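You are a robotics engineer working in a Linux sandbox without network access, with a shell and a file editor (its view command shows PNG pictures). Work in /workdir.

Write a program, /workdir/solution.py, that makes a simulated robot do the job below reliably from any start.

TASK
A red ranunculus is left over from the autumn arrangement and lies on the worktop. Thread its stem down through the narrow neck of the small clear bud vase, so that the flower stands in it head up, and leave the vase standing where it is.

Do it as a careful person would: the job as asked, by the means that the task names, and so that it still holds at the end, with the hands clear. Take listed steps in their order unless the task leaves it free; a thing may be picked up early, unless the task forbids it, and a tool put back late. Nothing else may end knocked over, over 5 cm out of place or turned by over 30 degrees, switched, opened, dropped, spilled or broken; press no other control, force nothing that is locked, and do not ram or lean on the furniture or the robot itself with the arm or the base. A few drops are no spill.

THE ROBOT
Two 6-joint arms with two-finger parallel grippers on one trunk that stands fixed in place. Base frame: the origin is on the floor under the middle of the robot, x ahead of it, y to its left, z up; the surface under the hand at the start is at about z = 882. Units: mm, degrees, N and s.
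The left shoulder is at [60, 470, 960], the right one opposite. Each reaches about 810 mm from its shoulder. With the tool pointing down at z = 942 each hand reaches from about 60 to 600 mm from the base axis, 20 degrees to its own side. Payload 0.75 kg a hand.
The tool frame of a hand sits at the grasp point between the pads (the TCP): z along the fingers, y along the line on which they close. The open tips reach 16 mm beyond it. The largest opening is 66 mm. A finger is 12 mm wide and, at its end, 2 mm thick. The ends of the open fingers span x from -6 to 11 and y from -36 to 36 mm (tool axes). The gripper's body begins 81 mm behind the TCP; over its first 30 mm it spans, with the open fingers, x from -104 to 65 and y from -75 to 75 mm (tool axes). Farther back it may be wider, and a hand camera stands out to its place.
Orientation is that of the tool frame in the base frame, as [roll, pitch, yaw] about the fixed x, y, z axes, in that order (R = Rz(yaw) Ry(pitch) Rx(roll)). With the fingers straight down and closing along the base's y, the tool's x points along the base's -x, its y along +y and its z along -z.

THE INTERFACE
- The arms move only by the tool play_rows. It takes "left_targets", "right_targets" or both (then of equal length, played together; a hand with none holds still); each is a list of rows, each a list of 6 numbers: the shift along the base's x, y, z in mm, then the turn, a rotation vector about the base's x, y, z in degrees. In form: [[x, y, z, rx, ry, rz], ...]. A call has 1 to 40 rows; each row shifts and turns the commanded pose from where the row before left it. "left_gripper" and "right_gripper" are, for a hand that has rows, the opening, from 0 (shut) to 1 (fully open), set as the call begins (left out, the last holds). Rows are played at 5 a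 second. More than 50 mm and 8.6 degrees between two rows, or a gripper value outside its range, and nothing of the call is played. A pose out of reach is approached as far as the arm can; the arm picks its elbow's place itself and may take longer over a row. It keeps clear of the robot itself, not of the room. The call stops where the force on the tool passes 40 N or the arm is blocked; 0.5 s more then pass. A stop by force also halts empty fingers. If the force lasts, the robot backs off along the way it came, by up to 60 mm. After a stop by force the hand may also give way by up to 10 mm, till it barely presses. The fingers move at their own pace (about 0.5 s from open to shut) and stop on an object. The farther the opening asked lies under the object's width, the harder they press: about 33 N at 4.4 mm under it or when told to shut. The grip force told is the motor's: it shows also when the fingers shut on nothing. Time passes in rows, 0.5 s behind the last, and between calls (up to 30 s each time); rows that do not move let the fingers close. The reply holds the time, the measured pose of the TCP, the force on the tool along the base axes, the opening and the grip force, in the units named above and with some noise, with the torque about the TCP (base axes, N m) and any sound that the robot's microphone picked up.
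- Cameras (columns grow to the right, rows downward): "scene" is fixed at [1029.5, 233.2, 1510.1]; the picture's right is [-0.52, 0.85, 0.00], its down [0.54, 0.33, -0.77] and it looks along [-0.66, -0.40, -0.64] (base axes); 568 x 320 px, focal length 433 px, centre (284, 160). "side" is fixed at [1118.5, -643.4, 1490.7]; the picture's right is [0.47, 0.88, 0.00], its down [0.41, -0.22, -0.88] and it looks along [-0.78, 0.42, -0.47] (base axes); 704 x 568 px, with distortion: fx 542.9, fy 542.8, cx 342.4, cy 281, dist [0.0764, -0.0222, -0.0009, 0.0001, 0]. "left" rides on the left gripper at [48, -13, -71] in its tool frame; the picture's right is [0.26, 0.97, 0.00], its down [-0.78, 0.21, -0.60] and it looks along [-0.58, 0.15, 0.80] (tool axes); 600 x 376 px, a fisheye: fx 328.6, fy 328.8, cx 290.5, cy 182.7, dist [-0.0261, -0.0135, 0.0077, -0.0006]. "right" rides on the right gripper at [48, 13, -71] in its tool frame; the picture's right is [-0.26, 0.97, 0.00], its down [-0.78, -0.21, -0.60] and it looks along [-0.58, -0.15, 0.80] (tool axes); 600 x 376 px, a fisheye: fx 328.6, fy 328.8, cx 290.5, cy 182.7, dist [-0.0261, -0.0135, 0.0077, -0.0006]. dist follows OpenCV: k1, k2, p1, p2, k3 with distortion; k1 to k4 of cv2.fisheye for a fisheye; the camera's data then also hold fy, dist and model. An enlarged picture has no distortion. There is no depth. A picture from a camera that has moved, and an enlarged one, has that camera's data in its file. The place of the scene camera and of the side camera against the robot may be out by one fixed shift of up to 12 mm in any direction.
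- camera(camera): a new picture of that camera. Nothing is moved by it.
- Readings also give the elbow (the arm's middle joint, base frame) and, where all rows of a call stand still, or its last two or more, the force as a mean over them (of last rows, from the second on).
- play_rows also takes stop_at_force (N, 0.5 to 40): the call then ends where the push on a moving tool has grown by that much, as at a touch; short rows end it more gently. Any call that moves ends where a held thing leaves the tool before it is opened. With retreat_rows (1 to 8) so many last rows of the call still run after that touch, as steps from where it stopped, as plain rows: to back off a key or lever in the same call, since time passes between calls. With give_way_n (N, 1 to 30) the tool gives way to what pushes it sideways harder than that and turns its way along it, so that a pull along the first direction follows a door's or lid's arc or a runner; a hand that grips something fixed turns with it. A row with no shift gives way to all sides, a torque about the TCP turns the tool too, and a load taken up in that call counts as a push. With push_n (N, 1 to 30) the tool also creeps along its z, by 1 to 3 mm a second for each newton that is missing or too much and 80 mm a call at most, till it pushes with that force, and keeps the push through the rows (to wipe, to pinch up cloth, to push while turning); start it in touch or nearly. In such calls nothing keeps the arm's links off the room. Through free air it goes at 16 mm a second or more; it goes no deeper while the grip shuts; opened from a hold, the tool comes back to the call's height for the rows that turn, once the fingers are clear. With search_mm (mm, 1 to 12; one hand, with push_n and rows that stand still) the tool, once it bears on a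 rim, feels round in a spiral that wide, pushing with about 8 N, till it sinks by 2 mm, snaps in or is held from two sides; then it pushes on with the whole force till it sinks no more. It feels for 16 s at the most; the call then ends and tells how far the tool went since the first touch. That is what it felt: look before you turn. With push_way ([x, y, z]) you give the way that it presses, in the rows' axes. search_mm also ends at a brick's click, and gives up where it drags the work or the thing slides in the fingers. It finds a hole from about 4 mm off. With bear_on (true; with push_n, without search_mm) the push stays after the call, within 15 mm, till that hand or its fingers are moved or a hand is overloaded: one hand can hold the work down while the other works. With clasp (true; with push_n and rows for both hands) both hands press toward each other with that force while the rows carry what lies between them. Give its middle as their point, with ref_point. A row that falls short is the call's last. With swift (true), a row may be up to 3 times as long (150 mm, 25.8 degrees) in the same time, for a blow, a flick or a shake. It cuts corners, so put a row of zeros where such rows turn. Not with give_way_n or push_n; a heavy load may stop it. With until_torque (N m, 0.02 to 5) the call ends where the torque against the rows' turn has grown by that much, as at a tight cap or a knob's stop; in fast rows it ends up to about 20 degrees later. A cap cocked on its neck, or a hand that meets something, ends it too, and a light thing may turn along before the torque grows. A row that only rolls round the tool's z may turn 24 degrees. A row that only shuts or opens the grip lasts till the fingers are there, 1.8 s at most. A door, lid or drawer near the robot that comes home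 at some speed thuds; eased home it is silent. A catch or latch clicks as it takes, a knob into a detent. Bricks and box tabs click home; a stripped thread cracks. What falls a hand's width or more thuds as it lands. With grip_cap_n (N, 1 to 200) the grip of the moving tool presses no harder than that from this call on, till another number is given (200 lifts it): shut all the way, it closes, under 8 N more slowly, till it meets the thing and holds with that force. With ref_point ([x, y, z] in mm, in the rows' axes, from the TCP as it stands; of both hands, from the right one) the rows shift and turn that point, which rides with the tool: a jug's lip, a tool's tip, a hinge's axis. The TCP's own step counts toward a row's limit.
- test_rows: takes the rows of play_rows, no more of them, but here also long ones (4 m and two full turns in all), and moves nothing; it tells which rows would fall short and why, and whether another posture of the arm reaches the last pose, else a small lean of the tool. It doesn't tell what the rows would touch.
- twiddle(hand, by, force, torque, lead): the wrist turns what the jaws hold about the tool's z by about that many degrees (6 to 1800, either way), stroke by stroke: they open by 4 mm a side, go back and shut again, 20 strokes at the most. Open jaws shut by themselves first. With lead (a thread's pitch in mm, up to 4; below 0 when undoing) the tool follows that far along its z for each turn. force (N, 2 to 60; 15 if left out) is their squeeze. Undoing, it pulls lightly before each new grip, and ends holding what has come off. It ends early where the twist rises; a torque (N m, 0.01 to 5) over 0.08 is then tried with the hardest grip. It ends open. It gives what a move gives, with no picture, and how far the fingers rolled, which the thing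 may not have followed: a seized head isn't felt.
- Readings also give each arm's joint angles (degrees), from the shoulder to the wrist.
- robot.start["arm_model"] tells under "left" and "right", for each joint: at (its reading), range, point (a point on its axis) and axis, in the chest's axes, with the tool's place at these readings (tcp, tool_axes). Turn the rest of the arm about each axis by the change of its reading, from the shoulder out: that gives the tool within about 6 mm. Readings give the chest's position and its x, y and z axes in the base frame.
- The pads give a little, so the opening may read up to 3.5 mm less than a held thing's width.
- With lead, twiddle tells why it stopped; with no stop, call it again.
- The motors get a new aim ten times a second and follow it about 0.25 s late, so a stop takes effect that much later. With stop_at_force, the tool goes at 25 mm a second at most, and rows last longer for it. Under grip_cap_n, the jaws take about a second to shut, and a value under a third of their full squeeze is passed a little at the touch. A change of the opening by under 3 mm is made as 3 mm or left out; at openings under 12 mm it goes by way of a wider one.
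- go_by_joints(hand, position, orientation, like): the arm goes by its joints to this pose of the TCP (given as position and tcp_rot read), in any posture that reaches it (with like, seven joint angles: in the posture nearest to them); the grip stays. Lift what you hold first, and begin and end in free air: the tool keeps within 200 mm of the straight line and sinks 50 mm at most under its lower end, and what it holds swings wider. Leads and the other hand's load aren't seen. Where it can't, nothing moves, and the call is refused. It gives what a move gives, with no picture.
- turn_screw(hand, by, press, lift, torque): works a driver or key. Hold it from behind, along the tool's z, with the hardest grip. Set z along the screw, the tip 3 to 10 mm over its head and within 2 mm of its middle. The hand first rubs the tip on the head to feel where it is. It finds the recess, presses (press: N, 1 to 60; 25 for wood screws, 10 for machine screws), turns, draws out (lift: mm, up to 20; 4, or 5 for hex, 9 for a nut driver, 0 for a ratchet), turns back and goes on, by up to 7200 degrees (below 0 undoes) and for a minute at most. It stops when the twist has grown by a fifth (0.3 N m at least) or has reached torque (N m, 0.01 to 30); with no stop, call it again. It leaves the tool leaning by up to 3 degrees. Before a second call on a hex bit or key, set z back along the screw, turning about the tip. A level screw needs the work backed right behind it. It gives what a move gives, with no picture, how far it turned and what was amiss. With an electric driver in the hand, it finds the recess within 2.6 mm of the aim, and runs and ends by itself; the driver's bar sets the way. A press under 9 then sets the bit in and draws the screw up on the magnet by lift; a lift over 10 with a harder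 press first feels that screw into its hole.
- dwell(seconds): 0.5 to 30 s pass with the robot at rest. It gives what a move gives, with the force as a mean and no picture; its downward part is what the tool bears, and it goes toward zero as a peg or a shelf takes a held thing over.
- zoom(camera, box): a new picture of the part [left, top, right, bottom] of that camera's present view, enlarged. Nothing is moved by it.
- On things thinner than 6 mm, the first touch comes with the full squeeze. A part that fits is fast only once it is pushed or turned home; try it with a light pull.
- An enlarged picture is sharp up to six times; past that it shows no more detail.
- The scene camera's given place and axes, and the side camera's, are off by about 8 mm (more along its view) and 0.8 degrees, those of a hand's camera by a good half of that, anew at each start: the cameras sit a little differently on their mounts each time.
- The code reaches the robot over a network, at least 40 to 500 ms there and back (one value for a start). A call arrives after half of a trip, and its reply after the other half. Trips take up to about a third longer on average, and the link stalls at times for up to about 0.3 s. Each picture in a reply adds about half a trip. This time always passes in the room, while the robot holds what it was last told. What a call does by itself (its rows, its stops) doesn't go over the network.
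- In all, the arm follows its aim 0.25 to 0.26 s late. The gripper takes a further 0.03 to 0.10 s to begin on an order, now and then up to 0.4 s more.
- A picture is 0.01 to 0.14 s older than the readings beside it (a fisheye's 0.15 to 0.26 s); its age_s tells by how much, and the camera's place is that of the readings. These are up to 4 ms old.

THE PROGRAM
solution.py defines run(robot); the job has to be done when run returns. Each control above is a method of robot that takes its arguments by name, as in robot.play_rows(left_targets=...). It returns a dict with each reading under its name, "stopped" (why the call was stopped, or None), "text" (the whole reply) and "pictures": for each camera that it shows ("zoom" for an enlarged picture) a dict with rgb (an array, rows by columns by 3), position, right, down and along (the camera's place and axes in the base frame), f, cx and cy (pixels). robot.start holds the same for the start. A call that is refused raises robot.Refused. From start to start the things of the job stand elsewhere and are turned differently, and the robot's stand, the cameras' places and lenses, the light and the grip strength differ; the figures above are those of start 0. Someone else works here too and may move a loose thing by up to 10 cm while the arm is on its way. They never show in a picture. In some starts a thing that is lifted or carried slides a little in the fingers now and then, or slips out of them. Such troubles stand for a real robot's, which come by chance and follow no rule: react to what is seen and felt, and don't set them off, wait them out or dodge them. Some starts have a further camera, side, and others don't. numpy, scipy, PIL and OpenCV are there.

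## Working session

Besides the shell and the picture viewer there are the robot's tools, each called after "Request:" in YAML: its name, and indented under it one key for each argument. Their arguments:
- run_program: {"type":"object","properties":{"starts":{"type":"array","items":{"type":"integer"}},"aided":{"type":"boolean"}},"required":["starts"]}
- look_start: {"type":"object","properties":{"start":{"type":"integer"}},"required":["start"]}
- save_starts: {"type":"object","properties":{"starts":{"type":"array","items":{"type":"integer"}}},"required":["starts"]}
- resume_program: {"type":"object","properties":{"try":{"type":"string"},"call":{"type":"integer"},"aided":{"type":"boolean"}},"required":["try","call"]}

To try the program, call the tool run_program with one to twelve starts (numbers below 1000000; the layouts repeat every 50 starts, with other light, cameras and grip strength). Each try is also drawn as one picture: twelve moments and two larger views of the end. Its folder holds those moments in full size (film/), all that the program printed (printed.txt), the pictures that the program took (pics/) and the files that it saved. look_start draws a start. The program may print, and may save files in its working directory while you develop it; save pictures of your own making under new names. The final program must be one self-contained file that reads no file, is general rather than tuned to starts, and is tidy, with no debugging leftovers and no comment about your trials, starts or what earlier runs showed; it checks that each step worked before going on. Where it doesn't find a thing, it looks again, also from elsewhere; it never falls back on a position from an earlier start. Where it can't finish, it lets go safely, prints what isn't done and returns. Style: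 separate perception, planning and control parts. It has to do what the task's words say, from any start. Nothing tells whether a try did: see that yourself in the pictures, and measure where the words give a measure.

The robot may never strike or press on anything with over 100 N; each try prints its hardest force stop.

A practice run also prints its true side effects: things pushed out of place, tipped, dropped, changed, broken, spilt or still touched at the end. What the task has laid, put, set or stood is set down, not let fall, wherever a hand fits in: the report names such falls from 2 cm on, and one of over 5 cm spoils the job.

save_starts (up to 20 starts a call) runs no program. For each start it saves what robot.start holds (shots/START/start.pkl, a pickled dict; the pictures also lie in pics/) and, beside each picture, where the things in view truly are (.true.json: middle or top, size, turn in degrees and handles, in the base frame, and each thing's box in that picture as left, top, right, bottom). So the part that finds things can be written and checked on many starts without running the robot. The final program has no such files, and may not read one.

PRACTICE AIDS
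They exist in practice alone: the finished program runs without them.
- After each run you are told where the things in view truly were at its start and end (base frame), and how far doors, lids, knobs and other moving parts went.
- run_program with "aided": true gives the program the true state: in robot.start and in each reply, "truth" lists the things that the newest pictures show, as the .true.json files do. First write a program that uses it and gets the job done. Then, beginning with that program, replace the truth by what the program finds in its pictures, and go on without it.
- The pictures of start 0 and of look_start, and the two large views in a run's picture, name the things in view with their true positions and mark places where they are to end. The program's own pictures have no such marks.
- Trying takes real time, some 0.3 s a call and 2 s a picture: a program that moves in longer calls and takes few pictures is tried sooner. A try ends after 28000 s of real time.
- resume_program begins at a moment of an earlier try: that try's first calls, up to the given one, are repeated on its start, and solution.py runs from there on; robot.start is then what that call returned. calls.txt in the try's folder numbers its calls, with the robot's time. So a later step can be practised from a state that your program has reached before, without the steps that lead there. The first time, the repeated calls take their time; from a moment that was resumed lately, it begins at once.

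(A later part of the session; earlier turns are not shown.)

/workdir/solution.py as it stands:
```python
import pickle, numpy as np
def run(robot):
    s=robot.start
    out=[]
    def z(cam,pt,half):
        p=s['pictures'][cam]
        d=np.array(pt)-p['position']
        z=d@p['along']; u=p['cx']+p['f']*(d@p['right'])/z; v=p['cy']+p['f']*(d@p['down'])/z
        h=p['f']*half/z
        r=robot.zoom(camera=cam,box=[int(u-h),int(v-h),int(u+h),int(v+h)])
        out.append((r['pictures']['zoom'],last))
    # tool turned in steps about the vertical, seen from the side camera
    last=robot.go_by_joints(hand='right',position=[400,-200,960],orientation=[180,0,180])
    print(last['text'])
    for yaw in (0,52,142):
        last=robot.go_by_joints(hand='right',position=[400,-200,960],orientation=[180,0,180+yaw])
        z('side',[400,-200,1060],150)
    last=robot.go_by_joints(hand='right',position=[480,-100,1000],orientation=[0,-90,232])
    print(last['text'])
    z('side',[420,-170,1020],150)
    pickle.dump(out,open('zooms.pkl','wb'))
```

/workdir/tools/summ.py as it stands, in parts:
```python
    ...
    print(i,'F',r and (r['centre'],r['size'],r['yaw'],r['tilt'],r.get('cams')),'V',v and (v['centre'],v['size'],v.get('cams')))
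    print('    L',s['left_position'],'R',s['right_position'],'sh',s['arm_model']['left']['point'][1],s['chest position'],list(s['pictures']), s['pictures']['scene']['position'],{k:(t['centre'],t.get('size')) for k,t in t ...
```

```bash
cd /workdir; cat > tools/feas.py <<'E'
import numpy as np, pickle, json, glob, itertools, sys
from scipy.spatial.transform import Rotation as Ro
def Rz(a): 
    a=np.asarray(a,float);c,s=np.cos(a),np.sin(a);o=np.zeros_like(a)
    return np.stack([np.stack([c,-s,o],-1),np.stack([s,c,o],-1),np.stack([o,o,o+1],-1)],-2)
def Ry(a):
    a=np.asarray(a,float);c,s=np.cos(a),np.sin(a);o=np.zeros_like(a)
    return np.stack([np.stack([c,o,s],-1),np.stack([o,o+1,o],-1),np.stack([-s,o,c],-1)],-2)
L1,L2,L3,OFF=305.94,300,200,np.radians(11.31)
def ik(hand,p,R):
    sh=np.array([60,470 if hand=='left' else -470,960.])
    w=p-L3*R[...,2]; d=w-sh; az=np.arctan2(d[...,1],d[...,0]); r=np.hypot(d[...,0],d[...,1]); D=np.hypot(r,d[...,2])
    Dc=np.minimum(D,605.9); ph=np.arctan2(r,d[...,2])
    up=ph-np.arccos((L1**2+Dc**2-L2**2)/(2*L1*Dc)); th=ph+np.arccos((L2**2+Dc**2-L1**2)/(2*L2*Dc))
    M=np.swapaxes(Rz(az)@Ry(th),-1,-2)@R
    q6=np.arccos(np.clip(M[...,2,2],-1,1)); q5=np.arctan2(M[...,1,2],M[...,0,2]); q7=np.arctan2(M[...,2,1],-M[...,2,0])
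    el=sh+L1*np.stack([np.sin(up)*np.cos(az),np.sin(up)*np.sin(az),np.cos(up)],-1)
    return np.degrees(np.stack([az,up-OFF,th-up+OFF,q5,q6,q7],-1)),D,el,w
def box(x,y,z,st=15):
    g=[np.linspace(a,b,max(2,int(np.ceil((b-a)/st))+1)) for a,b in(x,y,z)]
    return np.array(list(itertools.product(*g)))
def handpts(hand):
    s=1 if hand=='right' else -1
    f=[(sx*(6+.33*d),sy*(14+.31*d),16-d) for d in(0,20,40,60,80) for sx in(-1,1) for sy in(-1,1)]
    return np.vstack([f,box((-25,25),(-75,75),(-111,-76),25),box((-30,30),(-28,28),(-215,-111),30),box((-104,-50),(-25,25),(-155,-95),27),box((35,65),sorted((0,28*s)),(-100,-72),30)])
def sdbox(P,c,h):
    q=np.abs(P-c)-h; return np.linalg.norm(np.maximum(q,0),axis=-1)+np.minimum(q.max(-1),0)
def dvase(P,v):
    r=np.linalg.norm(P[...,:2]-v[:2],axis=-1); z=P[...,2]-880
    R=np.interp(z,[0,60,95,150],[35,35,12,12]); return np.hypot(np.maximum(r-R,0)*np.where((z>60)&(z<95),.83,1),np.maximum(z-150,0))
def dcad(P,c):
    return np.minimum(sdbox(P,np.array([c[0],c[1],980]),np.array([100,110,101]))  ,sdbox(P,np.array([c[0]-65,c[1],1035]),np.array([67,116,14])))
def allpts(hand,p,R,el,w):
    P=p[...,None,:]+np.einsum('...ij,nj->...ni',R,handpts(hand))
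    A=el[...,None,:]+(w-el)[...,None,:]*np.linspace(0,1,8)[:,None]
    return P,A
def flower(c):
    pts=np.array([[532.2,-87.8,882],[511.2,-78.6,884.8],[491.3,-67.8,887.5],[470.6,-53,890.5],[444,-27.9,894.7],[424.1,-6.4,897.9],[403.8,17.4,901]])+[-4,1.5,0]-[460,-31,0]+[c[0],c[1],0]
    s=np.r_[0,np.cumsum(np.linalg.norm(np.diff(pts,axis=0),axis=1))]
    co=np.polyfit(s,pts,2); return lambda t:np.polyval(co,np.asarray(t)[...,None]),s[-1]
def layout(i):
    th={}
    for f in glob.glob(f'shots/{i}/pics/*.true.json'):
        for t in json.load(open(f))['things']:
            if 'centre' in t: th[t['name']]=np.array(t['centre'])
    return th['ranunculus'],th['bud vase'],th['food waste caddy']
def unit(v): return v/np.linalg.norm(v)
def plan(hand,fc,v,c,sg=155):
    F,L=flower(fc); g=F(sg); t=unit(F(sg+1)-F(sg-1)); out=[]
    z0=unit(np.array([0,0,-1.])+t*t[2])
    for al in(0,10,20,25,30,35):
      for be in(-45,-30,-15,0,15,30,45):
        zb=Ro.from_rotvec(t*np.radians(be)).apply(z0); a=np.radians(al)
        z=np.cos(a)*zb-np.sin(a)*t; x=np.cos(a)*t+np.sin(a)*zb; R=np.stack([x,np.cross(z,x),z],1); p=g-8*z
        ps=np.array([p,p-60*z*0+[0,0,50]]);Rs=np.array([R,R])
        q,D,el,w=ik(hand,ps,Rs); P,A=allpts(hand,ps,Rs,el,w)
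        cp=min(dvase(P,v).min(),dcad(P,c).min(),dcad(A,c).min()-35,dvase(A,v).min()-35); rp=600-D.max()
        if rp<0 or cp<5: continue
        # insertion
        best=[]
        for s in(-10,30,70,105,138):
            sm=np.clip(s-30,10,200); tt=unit(F(sm+1)-F(sm-1)); 
            R0=Ro.align_vectors([[0,0,1]],[tt])[0].as_matrix(); pin=np.array([v[0],v[1],1030-(s-sm)])
            zz=R0@z; psi=np.radians(np.arange(-180,180,5)); Q=Rz(psi-np.arctan2(zz[1],zz[0]))@R0
            pp=pin+Q@(p-F(sm)); RR=Q@R
            q,D,el,w=ik(hand,pp,RR); P,A=allpts(hand,pp,RR,el,w)
            cl=np.minimum(dcad(P,c).min(-1),dcad(A,c).min(-1)-35)
            ok=(np.abs(q[:,3])<165)&(np.abs(q[:,5])<165)&(q[:,4]>12)&(q[:,4]<120)
            best.append(np.where(ok,np.minimum(cl,(600-D)*1.5),-99))
        best=np.array(best); const=best.min(0); 
        out.append((round(min(cp,rp*1.5,best.max(1).min())),al,be,round(cp),round(rp),'const',round(const.max()),int(np.degrees(psi[const.argmax()])),'var',best.max(1).round().tolist(),np.degrees(psi[best.argmax(1)]).round().tolist()))
    return sorted(out,reverse=True)
if __name__=='__main__':
  for i in range(40):
    f,v,c=layout(i)
    o=plan('left',f,v,c); r=plan('right',f,v,c)
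    print(i,f[:2],v[:2],o[0] if o else None,'| R',r[0][:3] if r else None)
E
time python3 tools/feas.py
```

```text
0 [510. -31.] [601. 129.] (19, 25, 15, 22, 24, 'const', -6, 5, 'var', [55.0, 41.0, 40.0, 30.0, 19.0], [-10.0, 5.0, 10.0, 15.0, 20.0]) | R (-93, 0, -15)
1 [460. -31.] [468. 131.] (39, 25, -15, 55, 57, 'const', 11, 14, 'var', [94.0, 74.0, 67.0, 51.0, 39.0], [-10.0, 5.0, 20.0, 30.0, 35.0]) | R (17, 0, -15)
2 [460.  19.] [359. 161.] (46, 10, -45, 46, 52, 'const', 59, 20, 'var', [138.0, 108.0, 80.0, 66.0, 59.0], [-20.0, -10.0, 5.0, 15.0, 20.0]) | R (22, 0, -30)
3 [510. -81.] [626.  68.] (2, 35, 15, 13, 26, 'const', -46, -80, 'var', [20.0, 22.0, 7.0, 6.0, 2.0], [-45.0, -65.0, -10.0, -5.0, -5.0]) | R (-57, 0, -15)
4 [460. -81.] [511.  82.] (25, 25, 0, 46, 18, 'const', -9, -5, 'var', [62.0, 43.0, 39.0, 34.0, 25.0], [-15.0, 0.0, 10.0, 15.0, 25.0]) | R (35, 0, -15)
5 [460. -31.] [438. 122.] (47, 25, -30, 51, 59, 'const', 22, 5, 'var', [101.0, 91.0, 74.0, 58.0, 47.0], [-40.0, -5.0, 10.0, 25.0, 30.0]) | R (49, 0, -15)
6 [460.  19.] [353. 168.] (50, 10, -45, 50, 52, 'const', 52, 14, 'var', [136.0, 105.0, 76.0, 60.0, 52.0], [-25.0, -15.0, 0.0, 15.0, 15.0]) | R (17, 0, -30)
7 [460. -31.] [481. 106.] (57, 25, -30, 63, 59, 'const', 7, 0, 'var', [89.0, 71.0, 63.0, 57.0, 57.0], [-40.0, -10.0, 5.0, 20.0, 30.0]) | R (34, 0, -15)
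8 [460. -31.] [407. 114.] (49, 20, -45, 49, 43, 'const', 34, 5, 'var', [109.0, 105.0, 77.0, 63.0, 55.0], [-45.0, -5.0, 10.0, 20.0, 25.0]) | R (48, 0, -15)
9 [460.  19.] [354. 182.] (39, 20, -30, 41, 83, 'const', 39, 14, 'var', [133.0, 102.0, 70.0, 50.0, 39.0], [-25.0, -30.0, -5.0, 10.0, 15.0]) | R (0, 0, -30)
10 [460. -31.] [429. 113.] (55, 20, -45, 55, 43, 'const', 22, 5, 'var', [102.0, 91.0, 77.0, 63.0, 55.0], [-45.0, -5.0, 10.0, 25.0, 30.0]) | R (49, 0, -15)
11 [510.  19.] [495. 166.] (53, 20, -30, 54, 58, 'const', 24, 14, 'var', [100.0, 92.0, 79.0, 62.0, 53.0], [-10.0, 5.0, 15.0, 30.0, 35.0]) | R (-74, 0, -30)
12 [460. -81.] [344.  77.] (27, 30, -45, 27, 34, 'const', 37, -14, 'var', [110.0, 111.0, 76.0, 54.0, 44.0], [-65.0, -55.0, -30.0, 0.0, 10.0]) | R (49, 0, -15)
13 [460. -81.] [496.  56.] (32, 35, 0, 35, 54, 'const', -43, -110, 'var', [79.0, 58.0, 41.0, 47.0, 32.0], [-70.0, -15.0, 0.0, 5.0, 15.0]) | R (67, 0, -15)
14 [510. -81.] [507.  71.] (23, 35, -15, 36, 28, 'const', -14, -45, 'var', [53.0, 68.0, 54.0, 46.0, 23.0], [-55.0, -35.0, -10.0, 5.0, 20.0]) | R (50, 0, -15)
15 [460.  19.] [469. 158.] (60, 30, -45, 62, 124, 'const', 8, 0, 'var', [79.0, 79.0, 84.0, 68.0, 60.0], [-50.0, -35.0, 10.0, 30.0, 35.0]) | R (-46, 0, -30)
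16 [510. -31.] [573. 116.] (32, 25, 0, 56, 27, 'const', 0, 0, 'var', [63.0, 45.0, 42.0, 42.0, 32.0], [-15.0, -5.0, 5.0, 15.0, 20.0]) | R (-54, 0, -15)
17 [460.  19.] [376. 157.] (45, 10, -30, 45, 47, 'const', 63, 20, 'var', [142.0, 114.0, 85.0, 72.0, 63.0], [5.0, 5.0, 15.0, 20.0, 20.0]) | R (17, 0, -30)
18 [460. -31.] [512. 125.] (46, 20, 0, 56, 39, 'const', 15, 14, 'var', [73.0, 57.0, 62.0, 46.0, 47.0], [0.0, 10.0, 20.0, 30.0, 35.0]) | R (-11, 0, -15)
19 [460. -31.] [419. 117.] (51, 20, -45, 54, 43, 'const', 26, 5, 'var', [105.0, 101.0, 74.0, 60.0, 51.0], [-45.0, -5.0, 10.0, 20.0, 25.0]) | R (50, 0, -15)
20 [460. -81.] [527.  66.] (27, 25, 0, 46, 18, 'const', -5, 0, 'var', [64.0, 45.0, 38.0, 37.0, 27.0], [-20.0, -5.0, 5.0, 10.0, 20.0]) | R (38, 0, -15)
21 [460.  19.] [470. 171.] (49, 25, -15, 50, 97, 'const', 28, 20, 'var', [105.0, 90.0, 76.0, 60.0, 49.0], [0.0, 15.0, 20.0, 35.0, 35.0]) | R (-61, 0, -30)
22 [460. -81.] [483.  85.] (28, 30, 0, 36, 36, 'const', -2, 0, 'var', [80.0, 60.0, 49.0, 42.0, 28.0], [-15.0, 0.0, 10.0, 20.0, 30.0]) | R (40, 0, -15)
23 [510. -31.] [549. 108.] (40, 25, 0, 40, 27, 'const', 8, 0, 'var', [74.0, 54.0, 53.0, 48.0, 40.0], [-15.0, 0.0, 5.0, 15.0, 20.0]) | R (-25, 0, -15)
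24 [460.  19.] [391. 166.] (50, 10, -30, 50, 47, 'const', 54, 20, 'var', [135.0, 106.0, 77.0, 63.0, 54.0], [10.0, 10.0, 15.0, 20.0, 20.0]) | R (-2, 0, -30)
25 [510.  19.] [609. 179.] (36, 20, 0, 72, 43, 'const', 2, 10, 'var', [66.0, 46.0, 51.0, 41.0, 36.0], [-5.0, 10.0, 15.0, 25.0, 30.0]) | R (-99, 30, -45)
26 [460. -31.] [429. 125.] (45, 30, -30, 45, 77, 'const', 27, 5, 'var', [115.0, 100.0, 72.0, 55.0, 45.0], [-40.0, -10.0, 10.0, 20.0, 25.0]) | R (50, 0, -15)
27 [460. -31.] [497. 133.] (41, 30, 0, 45, 75, 'const', 5, 14, 'var', [85.0, 64.0, 59.0, 49.0, 41.0], [-5.0, 10.0, 20.0, 30.0, 35.0]) | R (-8, 0, -15)
28 [510. -81.] [399.  72.] (23, 30, -45, 23, 15, 'const', 12, -55, 'var', [70.0, 109.0, 77.0, 58.0, 48.0], [-65.0, -55.0, -25.0, 5.0, 15.0]) | R (53, 0, -15)
29 [460. -81.] [573.  63.] (18, 25, 0, 46, 18, 'const', -27, -90, 'var', [57.0, 37.0, 22.0, 28.0, 18.0], [-60.0, -15.0, -5.0, 5.0, 10.0]) | R (27, 0, 0)
30 [460. -81.] [459.  79.] (34, 30, -15, 45, 34, 'const', 1, -5, 'var', [90.0, 75.0, 61.0, 46.0, 34.0], [-40.0, -10.0, 5.0, 20.0, 30.0]) | R (46, 0, -15)
31 [460.  19.] [449. 177.] (43, 20, -15, 45, 79, 'const', 31, 29, 'var', [109.0, 101.0, 70.0, 54.0, 43.0], [10.0, 20.0, 20.0, 30.0, 35.0]) | R (-53, 0, -30)
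32 [460.  19.] [326. 174.] (51, 10, -15, 51, 43, 'const', 51, -5, 'var', [146.0, 118.0, 89.0, 62.0, 52.0], [-20.0, -20.0, -10.0, 0.0, 55.0]) | R (24, 0, -30)
33 [510. -81.] [593.  67.] (11, 30, 15, 11, 8, 'const', -5, -10, 'var', [51.0, 33.0, 16.0, 24.0, 12.0], [-60.0, -10.0, 0.0, 0.0, 10.0]) | R (-24, 0, -15)
34 [460. -31.] [559. 117.] (39, 20, -15, 85, 39, 'const', -1, 0, 'var', [62.0, 50.0, 43.0, 39.0, 39.0], [-35.0, -5.0, 10.0, 15.0, 25.0]) | R (-43, 0, -15)
35 [460.  19.] [499. 154.] (68, 20, -30, 71, 83, 'const', 26, 10, 'var', [86.0, 77.0, 80.0, 70.0, 68.0], [-10.0, 5.0, 15.0, 30.0, 35.0]) | R (-64, 0, -30)
36 [460.  19.] [511. 194.] (34, 10, 15, 37, 37, 'const', 28, 35, 'var', [71.0, 72.0, 58.0, 39.0, 34.0], [25.0, 30.0, 30.0, 35.0, 55.0]) | R (-99, 35, -45)
37 [460. -31.] [374. 121.] (43, 20, -45, 43, 43, 'const', 45, 10, 'var', [136.0, 104.0, 71.0, 58.0, 48.0], [-25.0, -15.0, 10.0, 10.0, 20.0]) | R (53, 0, -30)
38 [460.  19.] [363. 158.] (45, 10, -45, 45, 52, 'const', 62, 20, 'var', [140.0, 110.0, 82.0, 69.0, 62.0], [-15.0, -5.0, 10.0, 15.0, 20.0]) | R (24, 0, -30)
39 [460. -31.] [534. 126.] (40, 25, 0, 58, 57, 'const', 5, 10, 'var', [71.0, 53.0, 56.0, 44.0, 40.0], [-5.0, 5.0, 15.0, 25.0, 30.0]) | R (-31, 0, -15)
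real	0m20.663s
user	0m20.032s
sys	0m0.740s
```

```bash
cd /workdir; df -h . | tail -1; mkdir -p src; cat > src/a_head.py <<'E'
"""Thread a ranunculus that lies on the worktop into a bud vase.

One hand takes the stem just under the head and stands it upright over the vase. The other
hand's camera and the fixed cameras measure the stem against the vase's mouth, so that the
errors of arms and cameras cancel, and the stem is fed down the neck along its own curve.

Parts: geometry, perception, planning, control, and the job that ties them together.
Lengths are in mm, in the base frame unless a name says otherwise.
"""
import itertools
from dataclasses import dataclass, field, replace

import cv2
import numpy as np
from scipy import ndimage
from scipy.optimize import least_squares
from scipy.spatial.transform import Rotation

TABLE_Z = 881.0

STEM_LENGTH = 167.0                 # from the cut end to the sepals
STEM_RADIUS = 2.3
HEAD_RADIUS = 24.0
HEAD_MIDDLE = 13.0                  # beyond the sepals
SEPAL_HEIGHT = 20.5                 # over the worktop, where the flower lies on its petals

VASE_HEIGHT = 149.0
VASE_FLOOR = 11.0
VASE_RADIUS = 34.5
RIM_RADIUS = 11.0                   # middle of the glass wall at the mouth
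VASE_OUTLINE = np.array([[0, 34.5], [55, 34.5], [68, 30], [88, 14], [98, 10], [135, 10], [149, 12]])

CADDY_HALF = np.array([97.0, 109.0])
CADDY_HEIGHT = 200.0

UP = np.array([0.0, 0.0, 1.0])


# ======================================================================================
# Geometry
# ======================================================================================

def norm(v):
    return np.linalg.norm(v, axis=-1)


def unit(v):
    return v / norm(v)[..., None]


def turn(vector):
    """Rotation matrices for rotation vectors in radians, of any leading shape."""
    vector = np.asarray(vector, float)
    return Rotation.from_rotvec(vector.reshape(-1, 3)).as_matrix().reshape(vector.shape + (3,))


def about(axis, angle):
    return turn(np.asarray(angle, float)[..., None] * np.asarray(axis, float))


def turn_between(a, b):
    """The least rotation that takes direction a to direction b."""
    axis = np.cross(unit(a), unit(b))
    return turn(axis * np.arctan2(norm(axis), unit(a) @ unit(b)) / max(norm(axis), 1e-9))


def rotvec(matrix):
    return Rotation.from_matrix(matrix).as_rotvec()


def box_distance(points, low, high):
    outside = np.maximum(low - points, points - high)
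    return norm(np.maximum(outside, 0)) + np.minimum(outside.max(-1), 0)


def grid(*axes):
    return np.stack(np.meshgrid(*axes, indexing="ij"), -1).reshape(-1, len(axes))


@dataclass
class Pose:
    """A frame, or a stack of frames: origin p and axes R (as columns)."""
    p: np.ndarray
    R: np.ndarray

    def __getitem__(self, index):
        return Pose(self.p[index], self.R[index])

    def to_world(self, points):
        return points @ np.swapaxes(self.R, -1, -2) + (self.p[..., None, :] if np.ndim(points) > 1 else self.p)

    def to_local(self, points):
        return (points - (self.p[..., None, :] if np.ndim(points) > 1 else self.p)) @ self.R

    def shifted(self, by):
        return Pose(self.p + by, self.R)

    @staticmethod
    def stack(poses):
        return Pose(np.array([pose.p for pose in poses]), np.array([pose.R for pose in poses]))


@dataclass
class Stem:
    """The flower as a parabola through the cut end, the middle of the stem and the sepals."""
    nodes: np.ndarray

    def at(self, s):
        """Points at the distances s from the cut end."""
        t = np.asarray(s, float)[..., None] / STEM_LENGTH
        end, middle, sepals = self.nodes
        return end * (1 - t) * (1 - 2 * t) + middle * 4 * t * (1 - t) + sepals * t * (2 * t - 1)

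    def tangent(self, s):
        return unit(self.at(s + 1.0) - self.at(s - 1.0))

    @property
    def head(self):
        return self.nodes[2] + HEAD_MIDDLE * self.tangent(STEM_LENGTH)

    def balls(self):
        centres = np.vstack([self.at(np.linspace(0, STEM_LENGTH - 15, 9)), self.head])
        return centres, np.r_[np.full(9, 4.0), HEAD_RADIUS]

    def seen_from(self, pose):
        return Stem(pose.to_local(self.nodes))

    def carried_by(self, pose):
        return Stem(pose.to_world(self.nodes))


def lying_nodes(x, y, heading, bow):
    """Stem nodes of flowers that rest on their petals and their cut end, the sepals over x, y."""
    x, y, heading, bow = np.broadcast_arrays(x, y, heading, bow)
    zero = np.zeros(x.shape)
    ahead = np.stack([np.cos(heading), np.sin(heading), zero], -1)
    sepals = np.stack([x, y, zero + TABLE_Z + SEPAL_HEIGHT], -1)
    end = sepals - ahead * (STEM_LENGTH - 2.5) - UP * (SEPAL_HEIGHT - STEM_RADIUS)
    middle = (end + sepals) / 2 + np.cross(UP, ahead) * bow[..., None]
    return np.stack([end, middle, sepals], -2)
E
cat > src/c_plan.py <<'E'


# ======================================================================================
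# Planning
# ======================================================================================

AXIS_Y = np.array([0.0, 1.0, 0.0])
PAD_DEPTH = 7.0                     # the stem sits this far beyond the TCP
HOLD_AT = STEM_LENGTH - 13.0        # between the leaves and the sepals
FULL_DEPTH = VASE_HEIGHT - VASE_FLOOR


class Arm:
    """Kinematics and shape of one arm. Joints are in radians, each about the +z or +y of its link."""

    def __init__(self, name, start):
        model = start["arm_model"][name]
        point = np.array(model["point"])
        self.name = name
        self.sign = np.array([model["axis"][0][2], 1, 1] * 2).round()[[0, 1, 2, 3, 4, 0]]
        self.shoulder = np.array(start["chest position"]) + point[1]
        upper = point[3] - point[1]
        self.upper, self.fore = norm(upper), norm(point[5] - point[3])
        self.hand = norm(np.array(model["tcp"]) - point[5])
        azimuth = np.radians(model["at"][0]) * self.sign[0]
        outward = upper[0] * np.cos(azimuth) + upper[1] * np.sin(azimuth)
        self.crank = np.arctan2(outward, upper[2]) - np.radians(model["at"][1])
        self.limits = np.radians(np.delete(np.array(model["range"]), 2, 0))
        self.limits[4, 0] = np.radians(10)      # one wrist posture only, and off its singularity

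    def joints(self, reading):
        return np.radians(np.delete(reading, 2)) * self.sign

    def forward(self, q):
        """Tool pose, elbow and wrist for joint angles q."""
        base = about(UP, q[..., 0])
        elbow = self.shoulder + self.upper * (base @ about(AXIS_Y, q[..., 1] + self.crank))[..., 2]
        forearm = base @ about(AXIS_Y, q[..., 1] + q[..., 2])
        wrist = elbow + self.fore * forearm[..., 2]
        R = forearm @ about(UP, q[..., 3]) @ about(AXIS_Y, q[..., 4]) @ about(UP, q[..., 5])
        return Pose(wrist + self.hand * R[..., 2], R), elbow, wrist

    def inverse(self, pose):
        """Joint angles for tool poses, and the room to the limits of reach and joints (mm)."""
        d = pose.p - self.hand * pose.R[..., 2] - self.shoulder
        longest = self.upper + self.fore
        span = np.clip(norm(d), 60, longest - 0.01)
        lean = np.arctan2(norm(d[..., :2]), d[..., 2])
        upper = lean - np.arccos((self.upper ** 2 + span ** 2 - self.fore ** 2) / (2 * self.upper * span))
        fore = lean + np.arccos((self.fore ** 2 + span ** 2 - self.upper ** 2) / (2 * self.fore * span))
        azimuth = np.arctan2(d[..., 1], d[..., 0])
        M = np.swapaxes(about(UP, azimuth) @ about(AXIS_Y, fore), -1, -2) @ pose.R
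        q = np.stack([azimuth, upper - self.crank, fore - upper + self.crank,
                      np.arctan2(M[..., 1, 2], M[..., 0, 2]), np.arccos(np.clip(M[..., 2, 2], -1, 1)),
                      np.arctan2(M[..., 2, 1], -M[..., 2, 0])], -1)
        joint_room = np.minimum(q - self.limits[:, 0], self.limits[:, 1] - q).min(-1)
        return q, np.minimum(1.5 * (longest - 5 - norm(d)), 3 * (np.degrees(joint_room) - 2))

    def boxes(self, opening):
        """The hand as boxes in the tool frame (low and high corners); the first three are the fingers."""
        w = opening / 2
        camera = sorted(self.sign[0] * np.array([-2, 30]))
        return np.array([[[-12, -w - 8, -5], [12, w + 8, 16]],
                         [[-22, -w - 16, -35], [22, w + 16, -5]],
                         [[-33, -w - 26, -76], [33, w + 26, -35]],
                         [[-27, -75, -111], [27, 75, -76]],
                         [[-32, -30, -225], [32, 30, -111]],
                         [[-106, -26, -158], [-30, 26, -92]],
                         [[25, camera[0], -102], [66, camera[1], -70]]], float)

    def skin(self, opening):
        """Points on the boxes of the hand."""
        return np.vstack([grid(*[np.linspace(a, b, 2 + int((b - a) / 50)) for a, b in box.T])
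                          for box in self.boxes(opening)])

    def links(self, elbow, wrist):
        """Balls along the upper arm and the forearm."""
        t = np.linspace(0, 1, 8)[:, None]
        upper = self.shoulder + t[2:] * (elbow - self.shoulder)[..., None, :]
        fore = elbow[..., None, :] + t * (wrist - elbow)[..., None, :]
        return np.concatenate([upper, fore], -2), 40.0

    def balls(self, q):
        """The whole arm as balls, for the other arm to keep clear of."""
        pose, elbow, wrist = self.forward(q)
        links, radius = self.links(elbow, wrist)
        hand = pose.to_world(self.skin(66.0))
        return np.vstack([links, hand]), np.r_[np.full(len(links), radius + 10), np.full(len(hand), 20.0)]


@dataclass
class Room:
    """What an arm has to keep clear of: the worktop, the vase, the caddy and further balls."""
    vase: np.ndarray = None
    caddy: Pose = None
    others: list = field(default_factory=list)

    def plus(self, *balls):
        return replace(self, others=self.others + list(balls))

    def balls(self):
        groups = list(self.others)
        if self.vase is not None:
            heights = np.array([10, 30, 50, 80, 100, 113, 126, 140])
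            groups.append((self.vase + heights[:, None] * UP, np.array([36, 36, 36, 21, 13, 13, 13, 15])))
        if not groups:
            return np.full((1, 3), 1e4), np.zeros(1)
        return np.vstack([g[0] for g in groups]), np.concatenate([g[1] for g in groups])

    def caddy_distance(self, points):
        if self.caddy is None:
            return np.full(points.shape[:-1], np.inf)
        local = self.caddy.to_local(points)
        x, y = CADDY_HALF
        body = box_distance(local, np.array([-x, -y, 0]), np.array([x, y, CADDY_HEIGHT]))
        handle = box_distance(local, np.array([-x - 36, -y - 7, 140]), np.array([8, y + 7, 168]))
        return np.minimum(body, handle)

    def clearance(self, arm, q, opening, held=None, near_table=False):
        """Least distance of the arm, and of a flower that it holds, from the room, for a stack of q."""
        pose, elbow, wrist = arm.forward(q)
        centres, radii = self.balls()
        boxes = arm.boxes(opening)
        skin = pose.to_world(arm.skin(opening))
        links, link_radius = arm.links(elbow, wrist)
        local = pose.to_local(centres)[..., None, :]
        body = skin[..., arm.skin(opening)[:, 2] < -70, :] if near_table else skin
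        gaps = [(box_distance(local, boxes[:, 0], boxes[:, 1]).min(-1) - radii).min(-1),
                (norm(links[..., None, :] - centres) - radii).min((-1, -2)) - link_radius,
                self.caddy_distance(skin).min(-1),
                self.caddy_distance(links).min(-1) - link_radius,
                body[..., 2].min(-1) - TABLE_Z,
                norm(skin[..., :2]).min(-1) - 60]
        if held is not None:
            points, sizes = held.balls()
            points = pose.to_world(points)
            gaps += [((norm(points[..., None, :] - centres) - radii).min(-1) - sizes).min(-1),
                     (self.caddy_distance(points) - sizes).min(-1)]
            if not near_table:
                gaps.append((points[..., 2] - sizes).min(-1) - TABLE_Z)
        return np.min(gaps, axis=0)

    def margin(self, arm, pose, opening, **more):
        """The lesser of clearance and room to the arm's limits, for a stack of tool poses."""
        q, room = arm.inverse(pose)
        within = room > 0
        if within.any():
            room[within] = np.minimum(room[within], self.clearance(arm, q[within], opening, **more))
        return room

    def hides(self, eyes, targets, arm=None, q=None):
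        """Whether the caddy, or the given arm, stands between each eye and any of the targets."""
        t = np.r_[np.linspace(0.02, 0.5, 25), np.linspace(0.54, 0.95, 10)][:, None, None]
        points = (targets + t * (eyes[:, None, None, :] - targets)).reshape(len(eyes), -1, 3)
        gap = self.caddy_distance(points).min(-1)
        if arm is not None:
            pose, elbow, wrist = arm.forward(q)
            boxes = arm.boxes(10.0)[1:]
            links, radius = arm.links(elbow, wrist)
            gap = np.min([gap, box_distance(pose.to_local(points)[..., None, :], boxes[:, 0], boxes[:, 1]).min((1, 2)),
                          norm(points[..., None, :] - links).min((1, 2)) - radius], axis=0)
        return gap < 4


def joint_line(a, b):
    steps = int(np.abs(b - a).max() / np.radians(2.5)) + 2
    return np.linspace(a, b, steps)


def plan_path(room, arm, start, goal, opening, held=None):
    """Joint angles along a clear way between two postures, or None."""
    def gaps(path):
        return room.clearance(arm, path, opening, held)

    ends = gaps(np.array([start, goal]))

    def clear(path):
        places = arm.forward(path)[0].p
        from_ends = norm(places[:, None] - places[[0, -1]])
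        wanted = np.minimum((ends - 3 + 0.15 * from_ends).min(-1), 35)
        return (gaps(path) >= wanted).all()

    def raised(q, by):
        pose = arm.forward(q)[0]
        inward = unit((arm.shoulder - pose.p) * [1, 1, 0])
        for back in (0, 0.4, 0.8):
            lifted, reach = arm.inverse(pose.shifted(by * (UP + back * inward)))
            if reach > 0:
                return lifted
        return q

    routes = [[raised(start, a), raised(goal, b)] for a, b in
              sorted(itertools.product((0, 60, 130, 220), repeat=2), key=sum)]
    rng = np.random.default_rng(0)
    for spread in np.linspace(0.15, 0.8, 150):
        via = np.clip((start + goal) / 2 + spread * rng.normal(size=6) - [0, 0.3, 0.1, 0, 0, 0],
                      arm.limits[:, 0] + 0.1, arm.limits[:, 1] - 0.1)
        via[2] = max(via[2], 0.5)
        routes.append([raised(start, rng.choice([0, 80])), via, raised(goal, rng.choice([0, 80]))])
    for route in routes:
        stops = [start] + route + [goal]
        path = np.vstack([joint_line(a, b) for a, b in zip(stops, stops[1:])])
        if clear(path):
            return path
    return None


@dataclass
class Grasp:
    """A hold on the stem: where along it, leaning toward the head and rolled about it (degrees)."""
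    arm: Arm
    at: float
    lean: float
    roll: float
    margin: float = 0.0

    def pose(self, stem):
        along = stem.tangent(self.at)
        down = about(along, np.radians(self.roll)) @ unit(along * along[2] - UP)
        lean = np.radians(self.lean)
        z = np.cos(lean) * down - np.sin(lean) * along
        x = np.cos(lean) * along + np.sin(lean) * down
        return Pose(stem.at(self.at) - PAD_DEPTH * z, np.stack([x, np.cross(z, x), z], 1))


def threading_poses(held, vase, depth, azimuths):
    """Tool poses that put so much of the held stem down the middle of the neck, for each tool azimuth."""
    at_mouth = max(depth, 0.0)
    in_neck = max(at_mouth - 55.0, 0.0)
    upright = turn_between(held.at(at_mouth + 1) - held.at(in_neck), UP)
    R = about(UP, np.asarray(azimuths) - np.arctan2(upright[1, 2], upright[0, 2])) @ upright
    pin = held.at(at_mouth) + (held.at((at_mouth + in_neck) / 2) - (held.at(at_mouth) + held.at(in_neck)) / 2) / 2
    return Pose(vase + (VASE_HEIGHT + at_mouth - depth) * UP - R @ pin, R)


THREAD_DEPTHS = np.array([-20.0, 20, 60, 100, FULL_DEPTH - 6])


def plan_threading(room, arm, held, enough=30.0):
    """Tool azimuths at THREAD_DEPTHS that keep the best margin with the least turning, and that margin."""
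    azimuths = np.radians(np.arange(-120, 150, 5.0))
    clear_of = replace(room, vase=None)
    poses = [threading_poses(held, room.vase, depth, azimuths) for depth in THREAD_DEPTHS]
    margins = np.array([clear_of.margin(arm, pose, 5.0) for pose in poses])
    rolls = np.array([arm.inverse(pose)[0][:, [3, 5]] for pose in poses])
    costs = np.maximum(enough - margins, 0) ** 2 / 10 - 0.05 * np.minimum(margins, 70)
    swing = np.degrees(np.abs(azimuths[:, None] - azimuths))
    total, choices = costs[0], []
    for k in range(1, len(costs)):
        flips = np.abs(rolls[k][:, None] - rolls[k - 1]).max(-1) > np.radians(60)
        step = total + 0.1 * swing + 0.01 * swing ** 2 + 1e6 * flips
        choices.append(step.argmin(1))
        total = step.min(1) + costs[k]
    chain = [total.argmin()]
    for choice in reversed(choices):
        chain.insert(0, choice[chain[0]])
    return azimuths[chain], margins[np.arange(len(chain)), chain].min()


def pick_margin(room, grasp, stem, opening=30.0):
    pose = grasp.pose(stem)
    above = Pose.stack([pose.shifted(h * UP) for h in (0, 25, 50)])
    return room.margin(grasp.arm, above, opening, near_table=True).min()


def plan_grasp(room, arms, stem, enough=28.0):
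    """The hold under the head with the best margin for both picking and threading."""
    best, best_value = None, -np.inf
    options = sorted(itertools.product((0, 10, 18, 25, 30), (0, -15, 15, -30, 30, -42, 42)),
                     key=lambda o: awkwardness(*o))
    for (lean, roll), arm in itertools.product(options, arms):
        grasp = Grasp(arm, HOLD_AT, lean, roll)
        grasp.margin = min(pick_margin(room, grasp, stem), enough)
        if grasp.margin < 0 or grasp.margin - awkwardness(lean, roll) <= best_value:
            continue
        grasp.margin = min(grasp.margin, plan_threading(room, arm, stem.seen_from(grasp.pose(stem)))[1])
        if grasp.margin - awkwardness(lean, roll) > best_value:
            best, best_value = grasp, grasp.margin - awkwardness(lean, roll)
    return best


def awkwardness(lean, roll):
    """What a leaning or rolled hold costs, in mm of margin."""
    return 0.05 * abs(lean) + 0.6 * max(lean - 18, 0) + 0.12 * abs(roll) + 0.3 * max(abs(roll) - 30, 0)


def camera_poses(mount, eyes, target, raise_by=0.0):
    """Tool poses, fingers down, that put the hand's camera at the eyes and aim it at the target."""
    along = unit(target - eyes)
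    down = unit(UP - along * along[..., 2:])
    R = np.stack([np.cross(down, along), down, along], -1) @ about([1.0, 0, 0], -raise_by) @ mount.R.T
    return Pose(eyes - R @ mount.p, R)
E
cat > src/d_ctrl.py <<'E'


# ======================================================================================
# Control
# ======================================================================================

class Trouble(Exception):
    """A step did not work; the job looks again and starts over from what it finds."""


class Machine:
    """The robot, with its latest readings."""

    def __init__(self, robot):
        self.robot = robot
        self.readings = robot.start

    def call(self, control, **arguments):
        try:
            reply = getattr(self.robot, control)(**arguments)
        except self.robot.Refused as refusal:
            raise Trouble(f"{control} was refused: {refusal}") from refusal
        if "left_position" in reply:
            self.readings = reply
        return reply


class Hand:
    """Moves one arm by its readings."""

    def __init__(self, machine, name):
        self.machine, self.name = machine, name
        self.arm = Arm(name, machine.robot.start)
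        picture = machine.robot.start["pictures"][name]
        axes = np.stack([picture["right"], picture["down"], picture["along"]], 1)
        self.mount = Pose(self.pose.to_local(np.array(picture["position"])),
                          Rotation.from_matrix(self.pose.R.T @ axes).as_matrix())

    def read(self, what):
        return self.machine.readings[f"{self.name}_{what}"]

    @property
    def pose(self):
        return Pose(np.array(self.read("position")),
                    Rotation.from_euler("xyz", self.read("tcp_rot"), degrees=True).as_matrix())

    @property
    def q(self):
        return self.arm.joints(self.read("joint angles"))

    @property
    def width(self):
        return self.read("width")

    def play(self, rows, opening=None, **options):
        if opening is not None:
            options[f"{self.name}_gripper"] = float(np.clip(opening / 66.0, 0, 1))
        for first in range(0, len(rows), 40):
            chunk = np.round(rows[first:first + 40], 3).tolist()
            reply = self.machine.call("play_rows", **{f"{self.name}_targets": chunk}, **options)
            if reply["stopped"]:
                raise Trouble(f"the {self.name} arm was stopped: {reply['stopped']}")

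    def grip(self, opening, rows=1, **options):
        self.play(np.zeros((rows, 6)), opening, **options)

    def follow(self, poses, pace, **options):
        """Go through the poses at an even pace (mm a row), easing in and out."""
        poses = Pose.stack([self.pose] + list(poses))
        turns = rotvec(poses.R[1:] @ np.swapaxes(poses.R[:-1], 1, 2))
        lengths = np.maximum(np.maximum(norm(np.diff(poses.p, axis=0)), 5 * np.degrees(norm(turns))), 1e-6)
        travelled = np.r_[0, np.cumsum(lengths)]
        count = int(travelled[-1] / pace) + 2
        speed = np.minimum(np.minimum(np.arange(count), np.arange(count)[::-1]) + 1, 2.0)
        stops = np.r_[0, np.cumsum(speed)] / speed.sum() * travelled[-1]
        leg = np.clip(np.searchsorted(travelled, stops) - 1, 0, len(lengths) - 1)
        part = ((stops - travelled[leg]) / lengths[leg])[:, None]
        p = poses.p[leg] + part * (poses.p[leg + 1] - poses.p[leg])
        R = turn(part * turns[leg]) @ poses.R[leg]
        self.play(np.hstack([np.diff(p, axis=0), np.degrees(rotvec(R[1:] @ np.swapaxes(R[:-1], 1, 2)))]), **options)

    def settle(self, pose, point=np.zeros(3), within=1.0, tries=3):
        """Make up for sag and friction until a point of the tool frame reads where it should."""
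        for _ in range(tries):
            if norm(pose.to_world(point) - self.pose.to_world(point)) < within:
                return
            self.follow([pose], 6.0)

    def travel(self, room, pose, held=None, pace=28.0):
        """Go to a pose through free air, round the things of the room."""
        goal, _ = self.arm.inverse(pose)
        path = plan_path(room, self.arm, self.q, goal, max(self.width, 5.0), held)
        if path is None:
            raise Trouble(f"no clear way for the {self.name} arm")
        poses = self.arm.forward(path)[0]
        self.follow([poses[i] for i in range(1, len(path))], pace)
E
cat > src/x_collect.py <<'E'


import pickle
def truth(reply):
    return {t['name']: t for t in reply['truth'] if 'centre' in t}

def zoom_at(m, cam, base, pt, half):
    p = m.call('camera', camera=cam)['pictures'][cam] if base is None else base
    d = np.array(pt) - p['position']
    l = np.array([d @ p['right'], d @ p['down'], d @ p['along']])
    if p.get('model') == 'fisheye':
        th = np.arctan2(norm(l[:2]), l[2]); uv = l[:2] / norm(l[:2]) * th
    else: uv = l[:2] / l[2]
    u, v = uv * p['f'] + [p['cx'], p['cy']]
    h = p['f'] * half / norm(l)
    try:
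        return m.call('zoom', camera=cam, box=[int(u - h), int(v - h), int(u + h), int(v + h)])
    except Trouble as e: print(e)

def run(robot):
    log = []
    m = Machine(robot)
    call = m.call
    def rec(control, **a):
        r = call(control, **a)
        log.append((control, a, {k: v for k, v in r.items() if k != 'text'}))
        return r
    m.call = rec
    try:
        L, Rh = Hand(m, 'left'), Hand(m, 'right')
        T = truth(robot.start)
        f = np.array(T['ranunculus']['centre']); v = np.array(T['bud vase']['centre']); c = np.array(T['food waste caddy']['centre'])
        v[2] = c[2] = TABLE_Z
        stem = Stem(lying_nodes(f[0] - 60, f[1] + 49, np.radians(140.6), 10.0))
        room = Room(v, Pose(c, np.eye(3)))
        g = plan_grasp(room, [L.arm], stem)
        print('grasp', g.lean, g.roll, g.margin)
        def err(h, p, tag): print(tag, (h.pose.p - p.p).round(1), np.degrees(rotvec(h.pose.R @ p.R.T)).round(1), np.round(h.read('contact_force')), h.width)
        mouth = v + 149 * UP
        eyeA = np.array([480., -260, 1130]); eyeB = np.array([330., -150, 1090])
        pa = camera_poses(Rh.mount, eyeA, mouth); pb = camera_poses(Rh.mount, eyeB, mouth)
        print(Rh.arm.inverse(pa)[1], Rh.arm.inverse(pb)[1])
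        Rh.travel(room.plus(L.arm.balls(L.q)), pa); err(Rh, pa, 'obs')
        m.call('camera', camera='right')
        gp = g.pose(stem)
        L.travel(room.plus(Rh.arm.balls(Rh.q)), gp.shifted(70 * UP)); err(L, gp.shifted(70 * UP), 'pre')
        for h in (70, 30, 0):
            if h == 0: L.grip(30)
            L.follow([gp.shifted(h * UP)], 12); err(L, gp.shifted(h * UP), f'h{h}')
            L.settle(gp.shifted(h * UP)); err(L, gp.shifted(h * UP), f'h{h} settled')
            m.call('camera', camera='left')
        zoom_at(m, 'side', robot.start['pictures']['side'], gp.p, 70)
        L.grip(0, 6, grip_cap_n=15); err(L, gp, 'shut')
        m.call('camera', camera='left')
        L.follow([gp.shifted(60 * UP)], 10); err(L, gp.shifted(60 * UP), 'lift')
        held = stem.seen_from(gp)
        az, mg = plan_threading(room, L.arm, held); print(np.degrees(az), mg)
        top = threading_poses(held, v, -35, az[0])
        L.travel(room.plus(Rh.arm.balls(Rh.q)), top, held); err(L, top, 'top')
        L.settle(top); err(L, top, 'top')
        m.call('camera', camera='left')
        base = m.call('camera', camera='right')['pictures']['right']
        zoom_at(m, 'right', base, mouth + 20 * UP, 130)
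        for cam in ('scene', 'side'): zoom_at(m, cam, robot.start['pictures'][cam], mouth + 20 * UP, 130)
        Rh.travel(room.plus(L.arm.balls(L.q)), pb)
        base = m.call('camera', camera='right')['pictures']['right']
        zoom_at(m, 'right', base, mouth + 20 * UP, 130)
        for d in ([2, 0, 0], [2, 0, 0], [-2, 0, 0], [-2, 0, 0], [0, 2, 0], [0, 2, 0], [0, -2, 0], [0, -2, 0], [0, 0, -5], [0, 0, -5]):
            p0 = L.pose
            L.play(np.array([d + [0, 0, 0]], float)); err(L, p0, str(d))
    finally:
        pickle.dump((robot.start, log), open('log.pkl', 'wb'))
E
cat src/a_head.py src/c_plan.py src/d_ctrl.py src/x_collect.py > solution.py
python3 - <<'E'
import sys,pickle,time; sys.path.insert(0,'/workdir'); sys.path.insert(0,'/workdir/tools')
from solution import *
from feas import layout
for i in (0,3,5,28,33):
    s=pickle.load(open(f'/workdir/shots/{i}/start.pkl','rb'))
    A=[Arm(n,s) for n in('left','right')]
    for a in A[:2 if i==0 else 0]:
        q=a.joints(s[a.name+'_joint angles']); P=a.forward(q)[0]; print(P.p,s[a.name+'_position'],np.degrees(a.inverse(P)[0]-q).round(2),np.degrees(a.crank))
    f,v,c=layout(i); v[2]=c[2]=TABLE_Z
    stem = Stem(lying_nodes(f[0] - 60, f[1] + 49, np.radians(140.6), 10.0)); room = Room(v, Pose(c, np.eye(3)))
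    t=time.time(); g=plan_grasp(room,A,stem); print(i,g.arm.name,g.lean,g.roll,g.margin,time.time()-t, stem.at(83), np.degrees(plan_threading(room,g.arm,stem.seen_from(g.pose(stem)))[0]))
E
```

```text
/dev/vda        252G  1.6G   80G   2% /
[ 317.34857672  157.71121257 1078.07516466] [317.5, 157.9, 1078.0] [ 0.  0. -0. -0.  0.  0.] 11.226737641021243
[ 359.16791133 -679.5796267  1068.37714252] [359.0, -679.6, 1068.3] [-0.  0.  0. -0. -0. -0.] 11.222362050039104
0 left 25 0 19.20834784525877 0.1226797103881836 [507.59084173 -42.24625765 892.34550898] [-10.  -5.   5.  15.  20.]
3 left 30 15 -9.884723552411344 0.0936586856842041 [507.59084173 -92.24625765 892.34550898] [-20. -20. -10.  -5.   5.]
5 right 0 -15 28.0 0.06782841682434082 [457.59084173 -42.24625765 892.34550898] [30. 30. 30. 30. 30.]
28 right 0 -15 28.0 0.04164910316467285 [507.59084173 -92.24625765 892.34550898] [25. 25. 25. 25. 25.]
33 left 30 15 7.662129454140512 0.10671162605285645 [507.59084173 -92.24625765 892.34550898] [-15. -15.  -5.   0.  10.]
```

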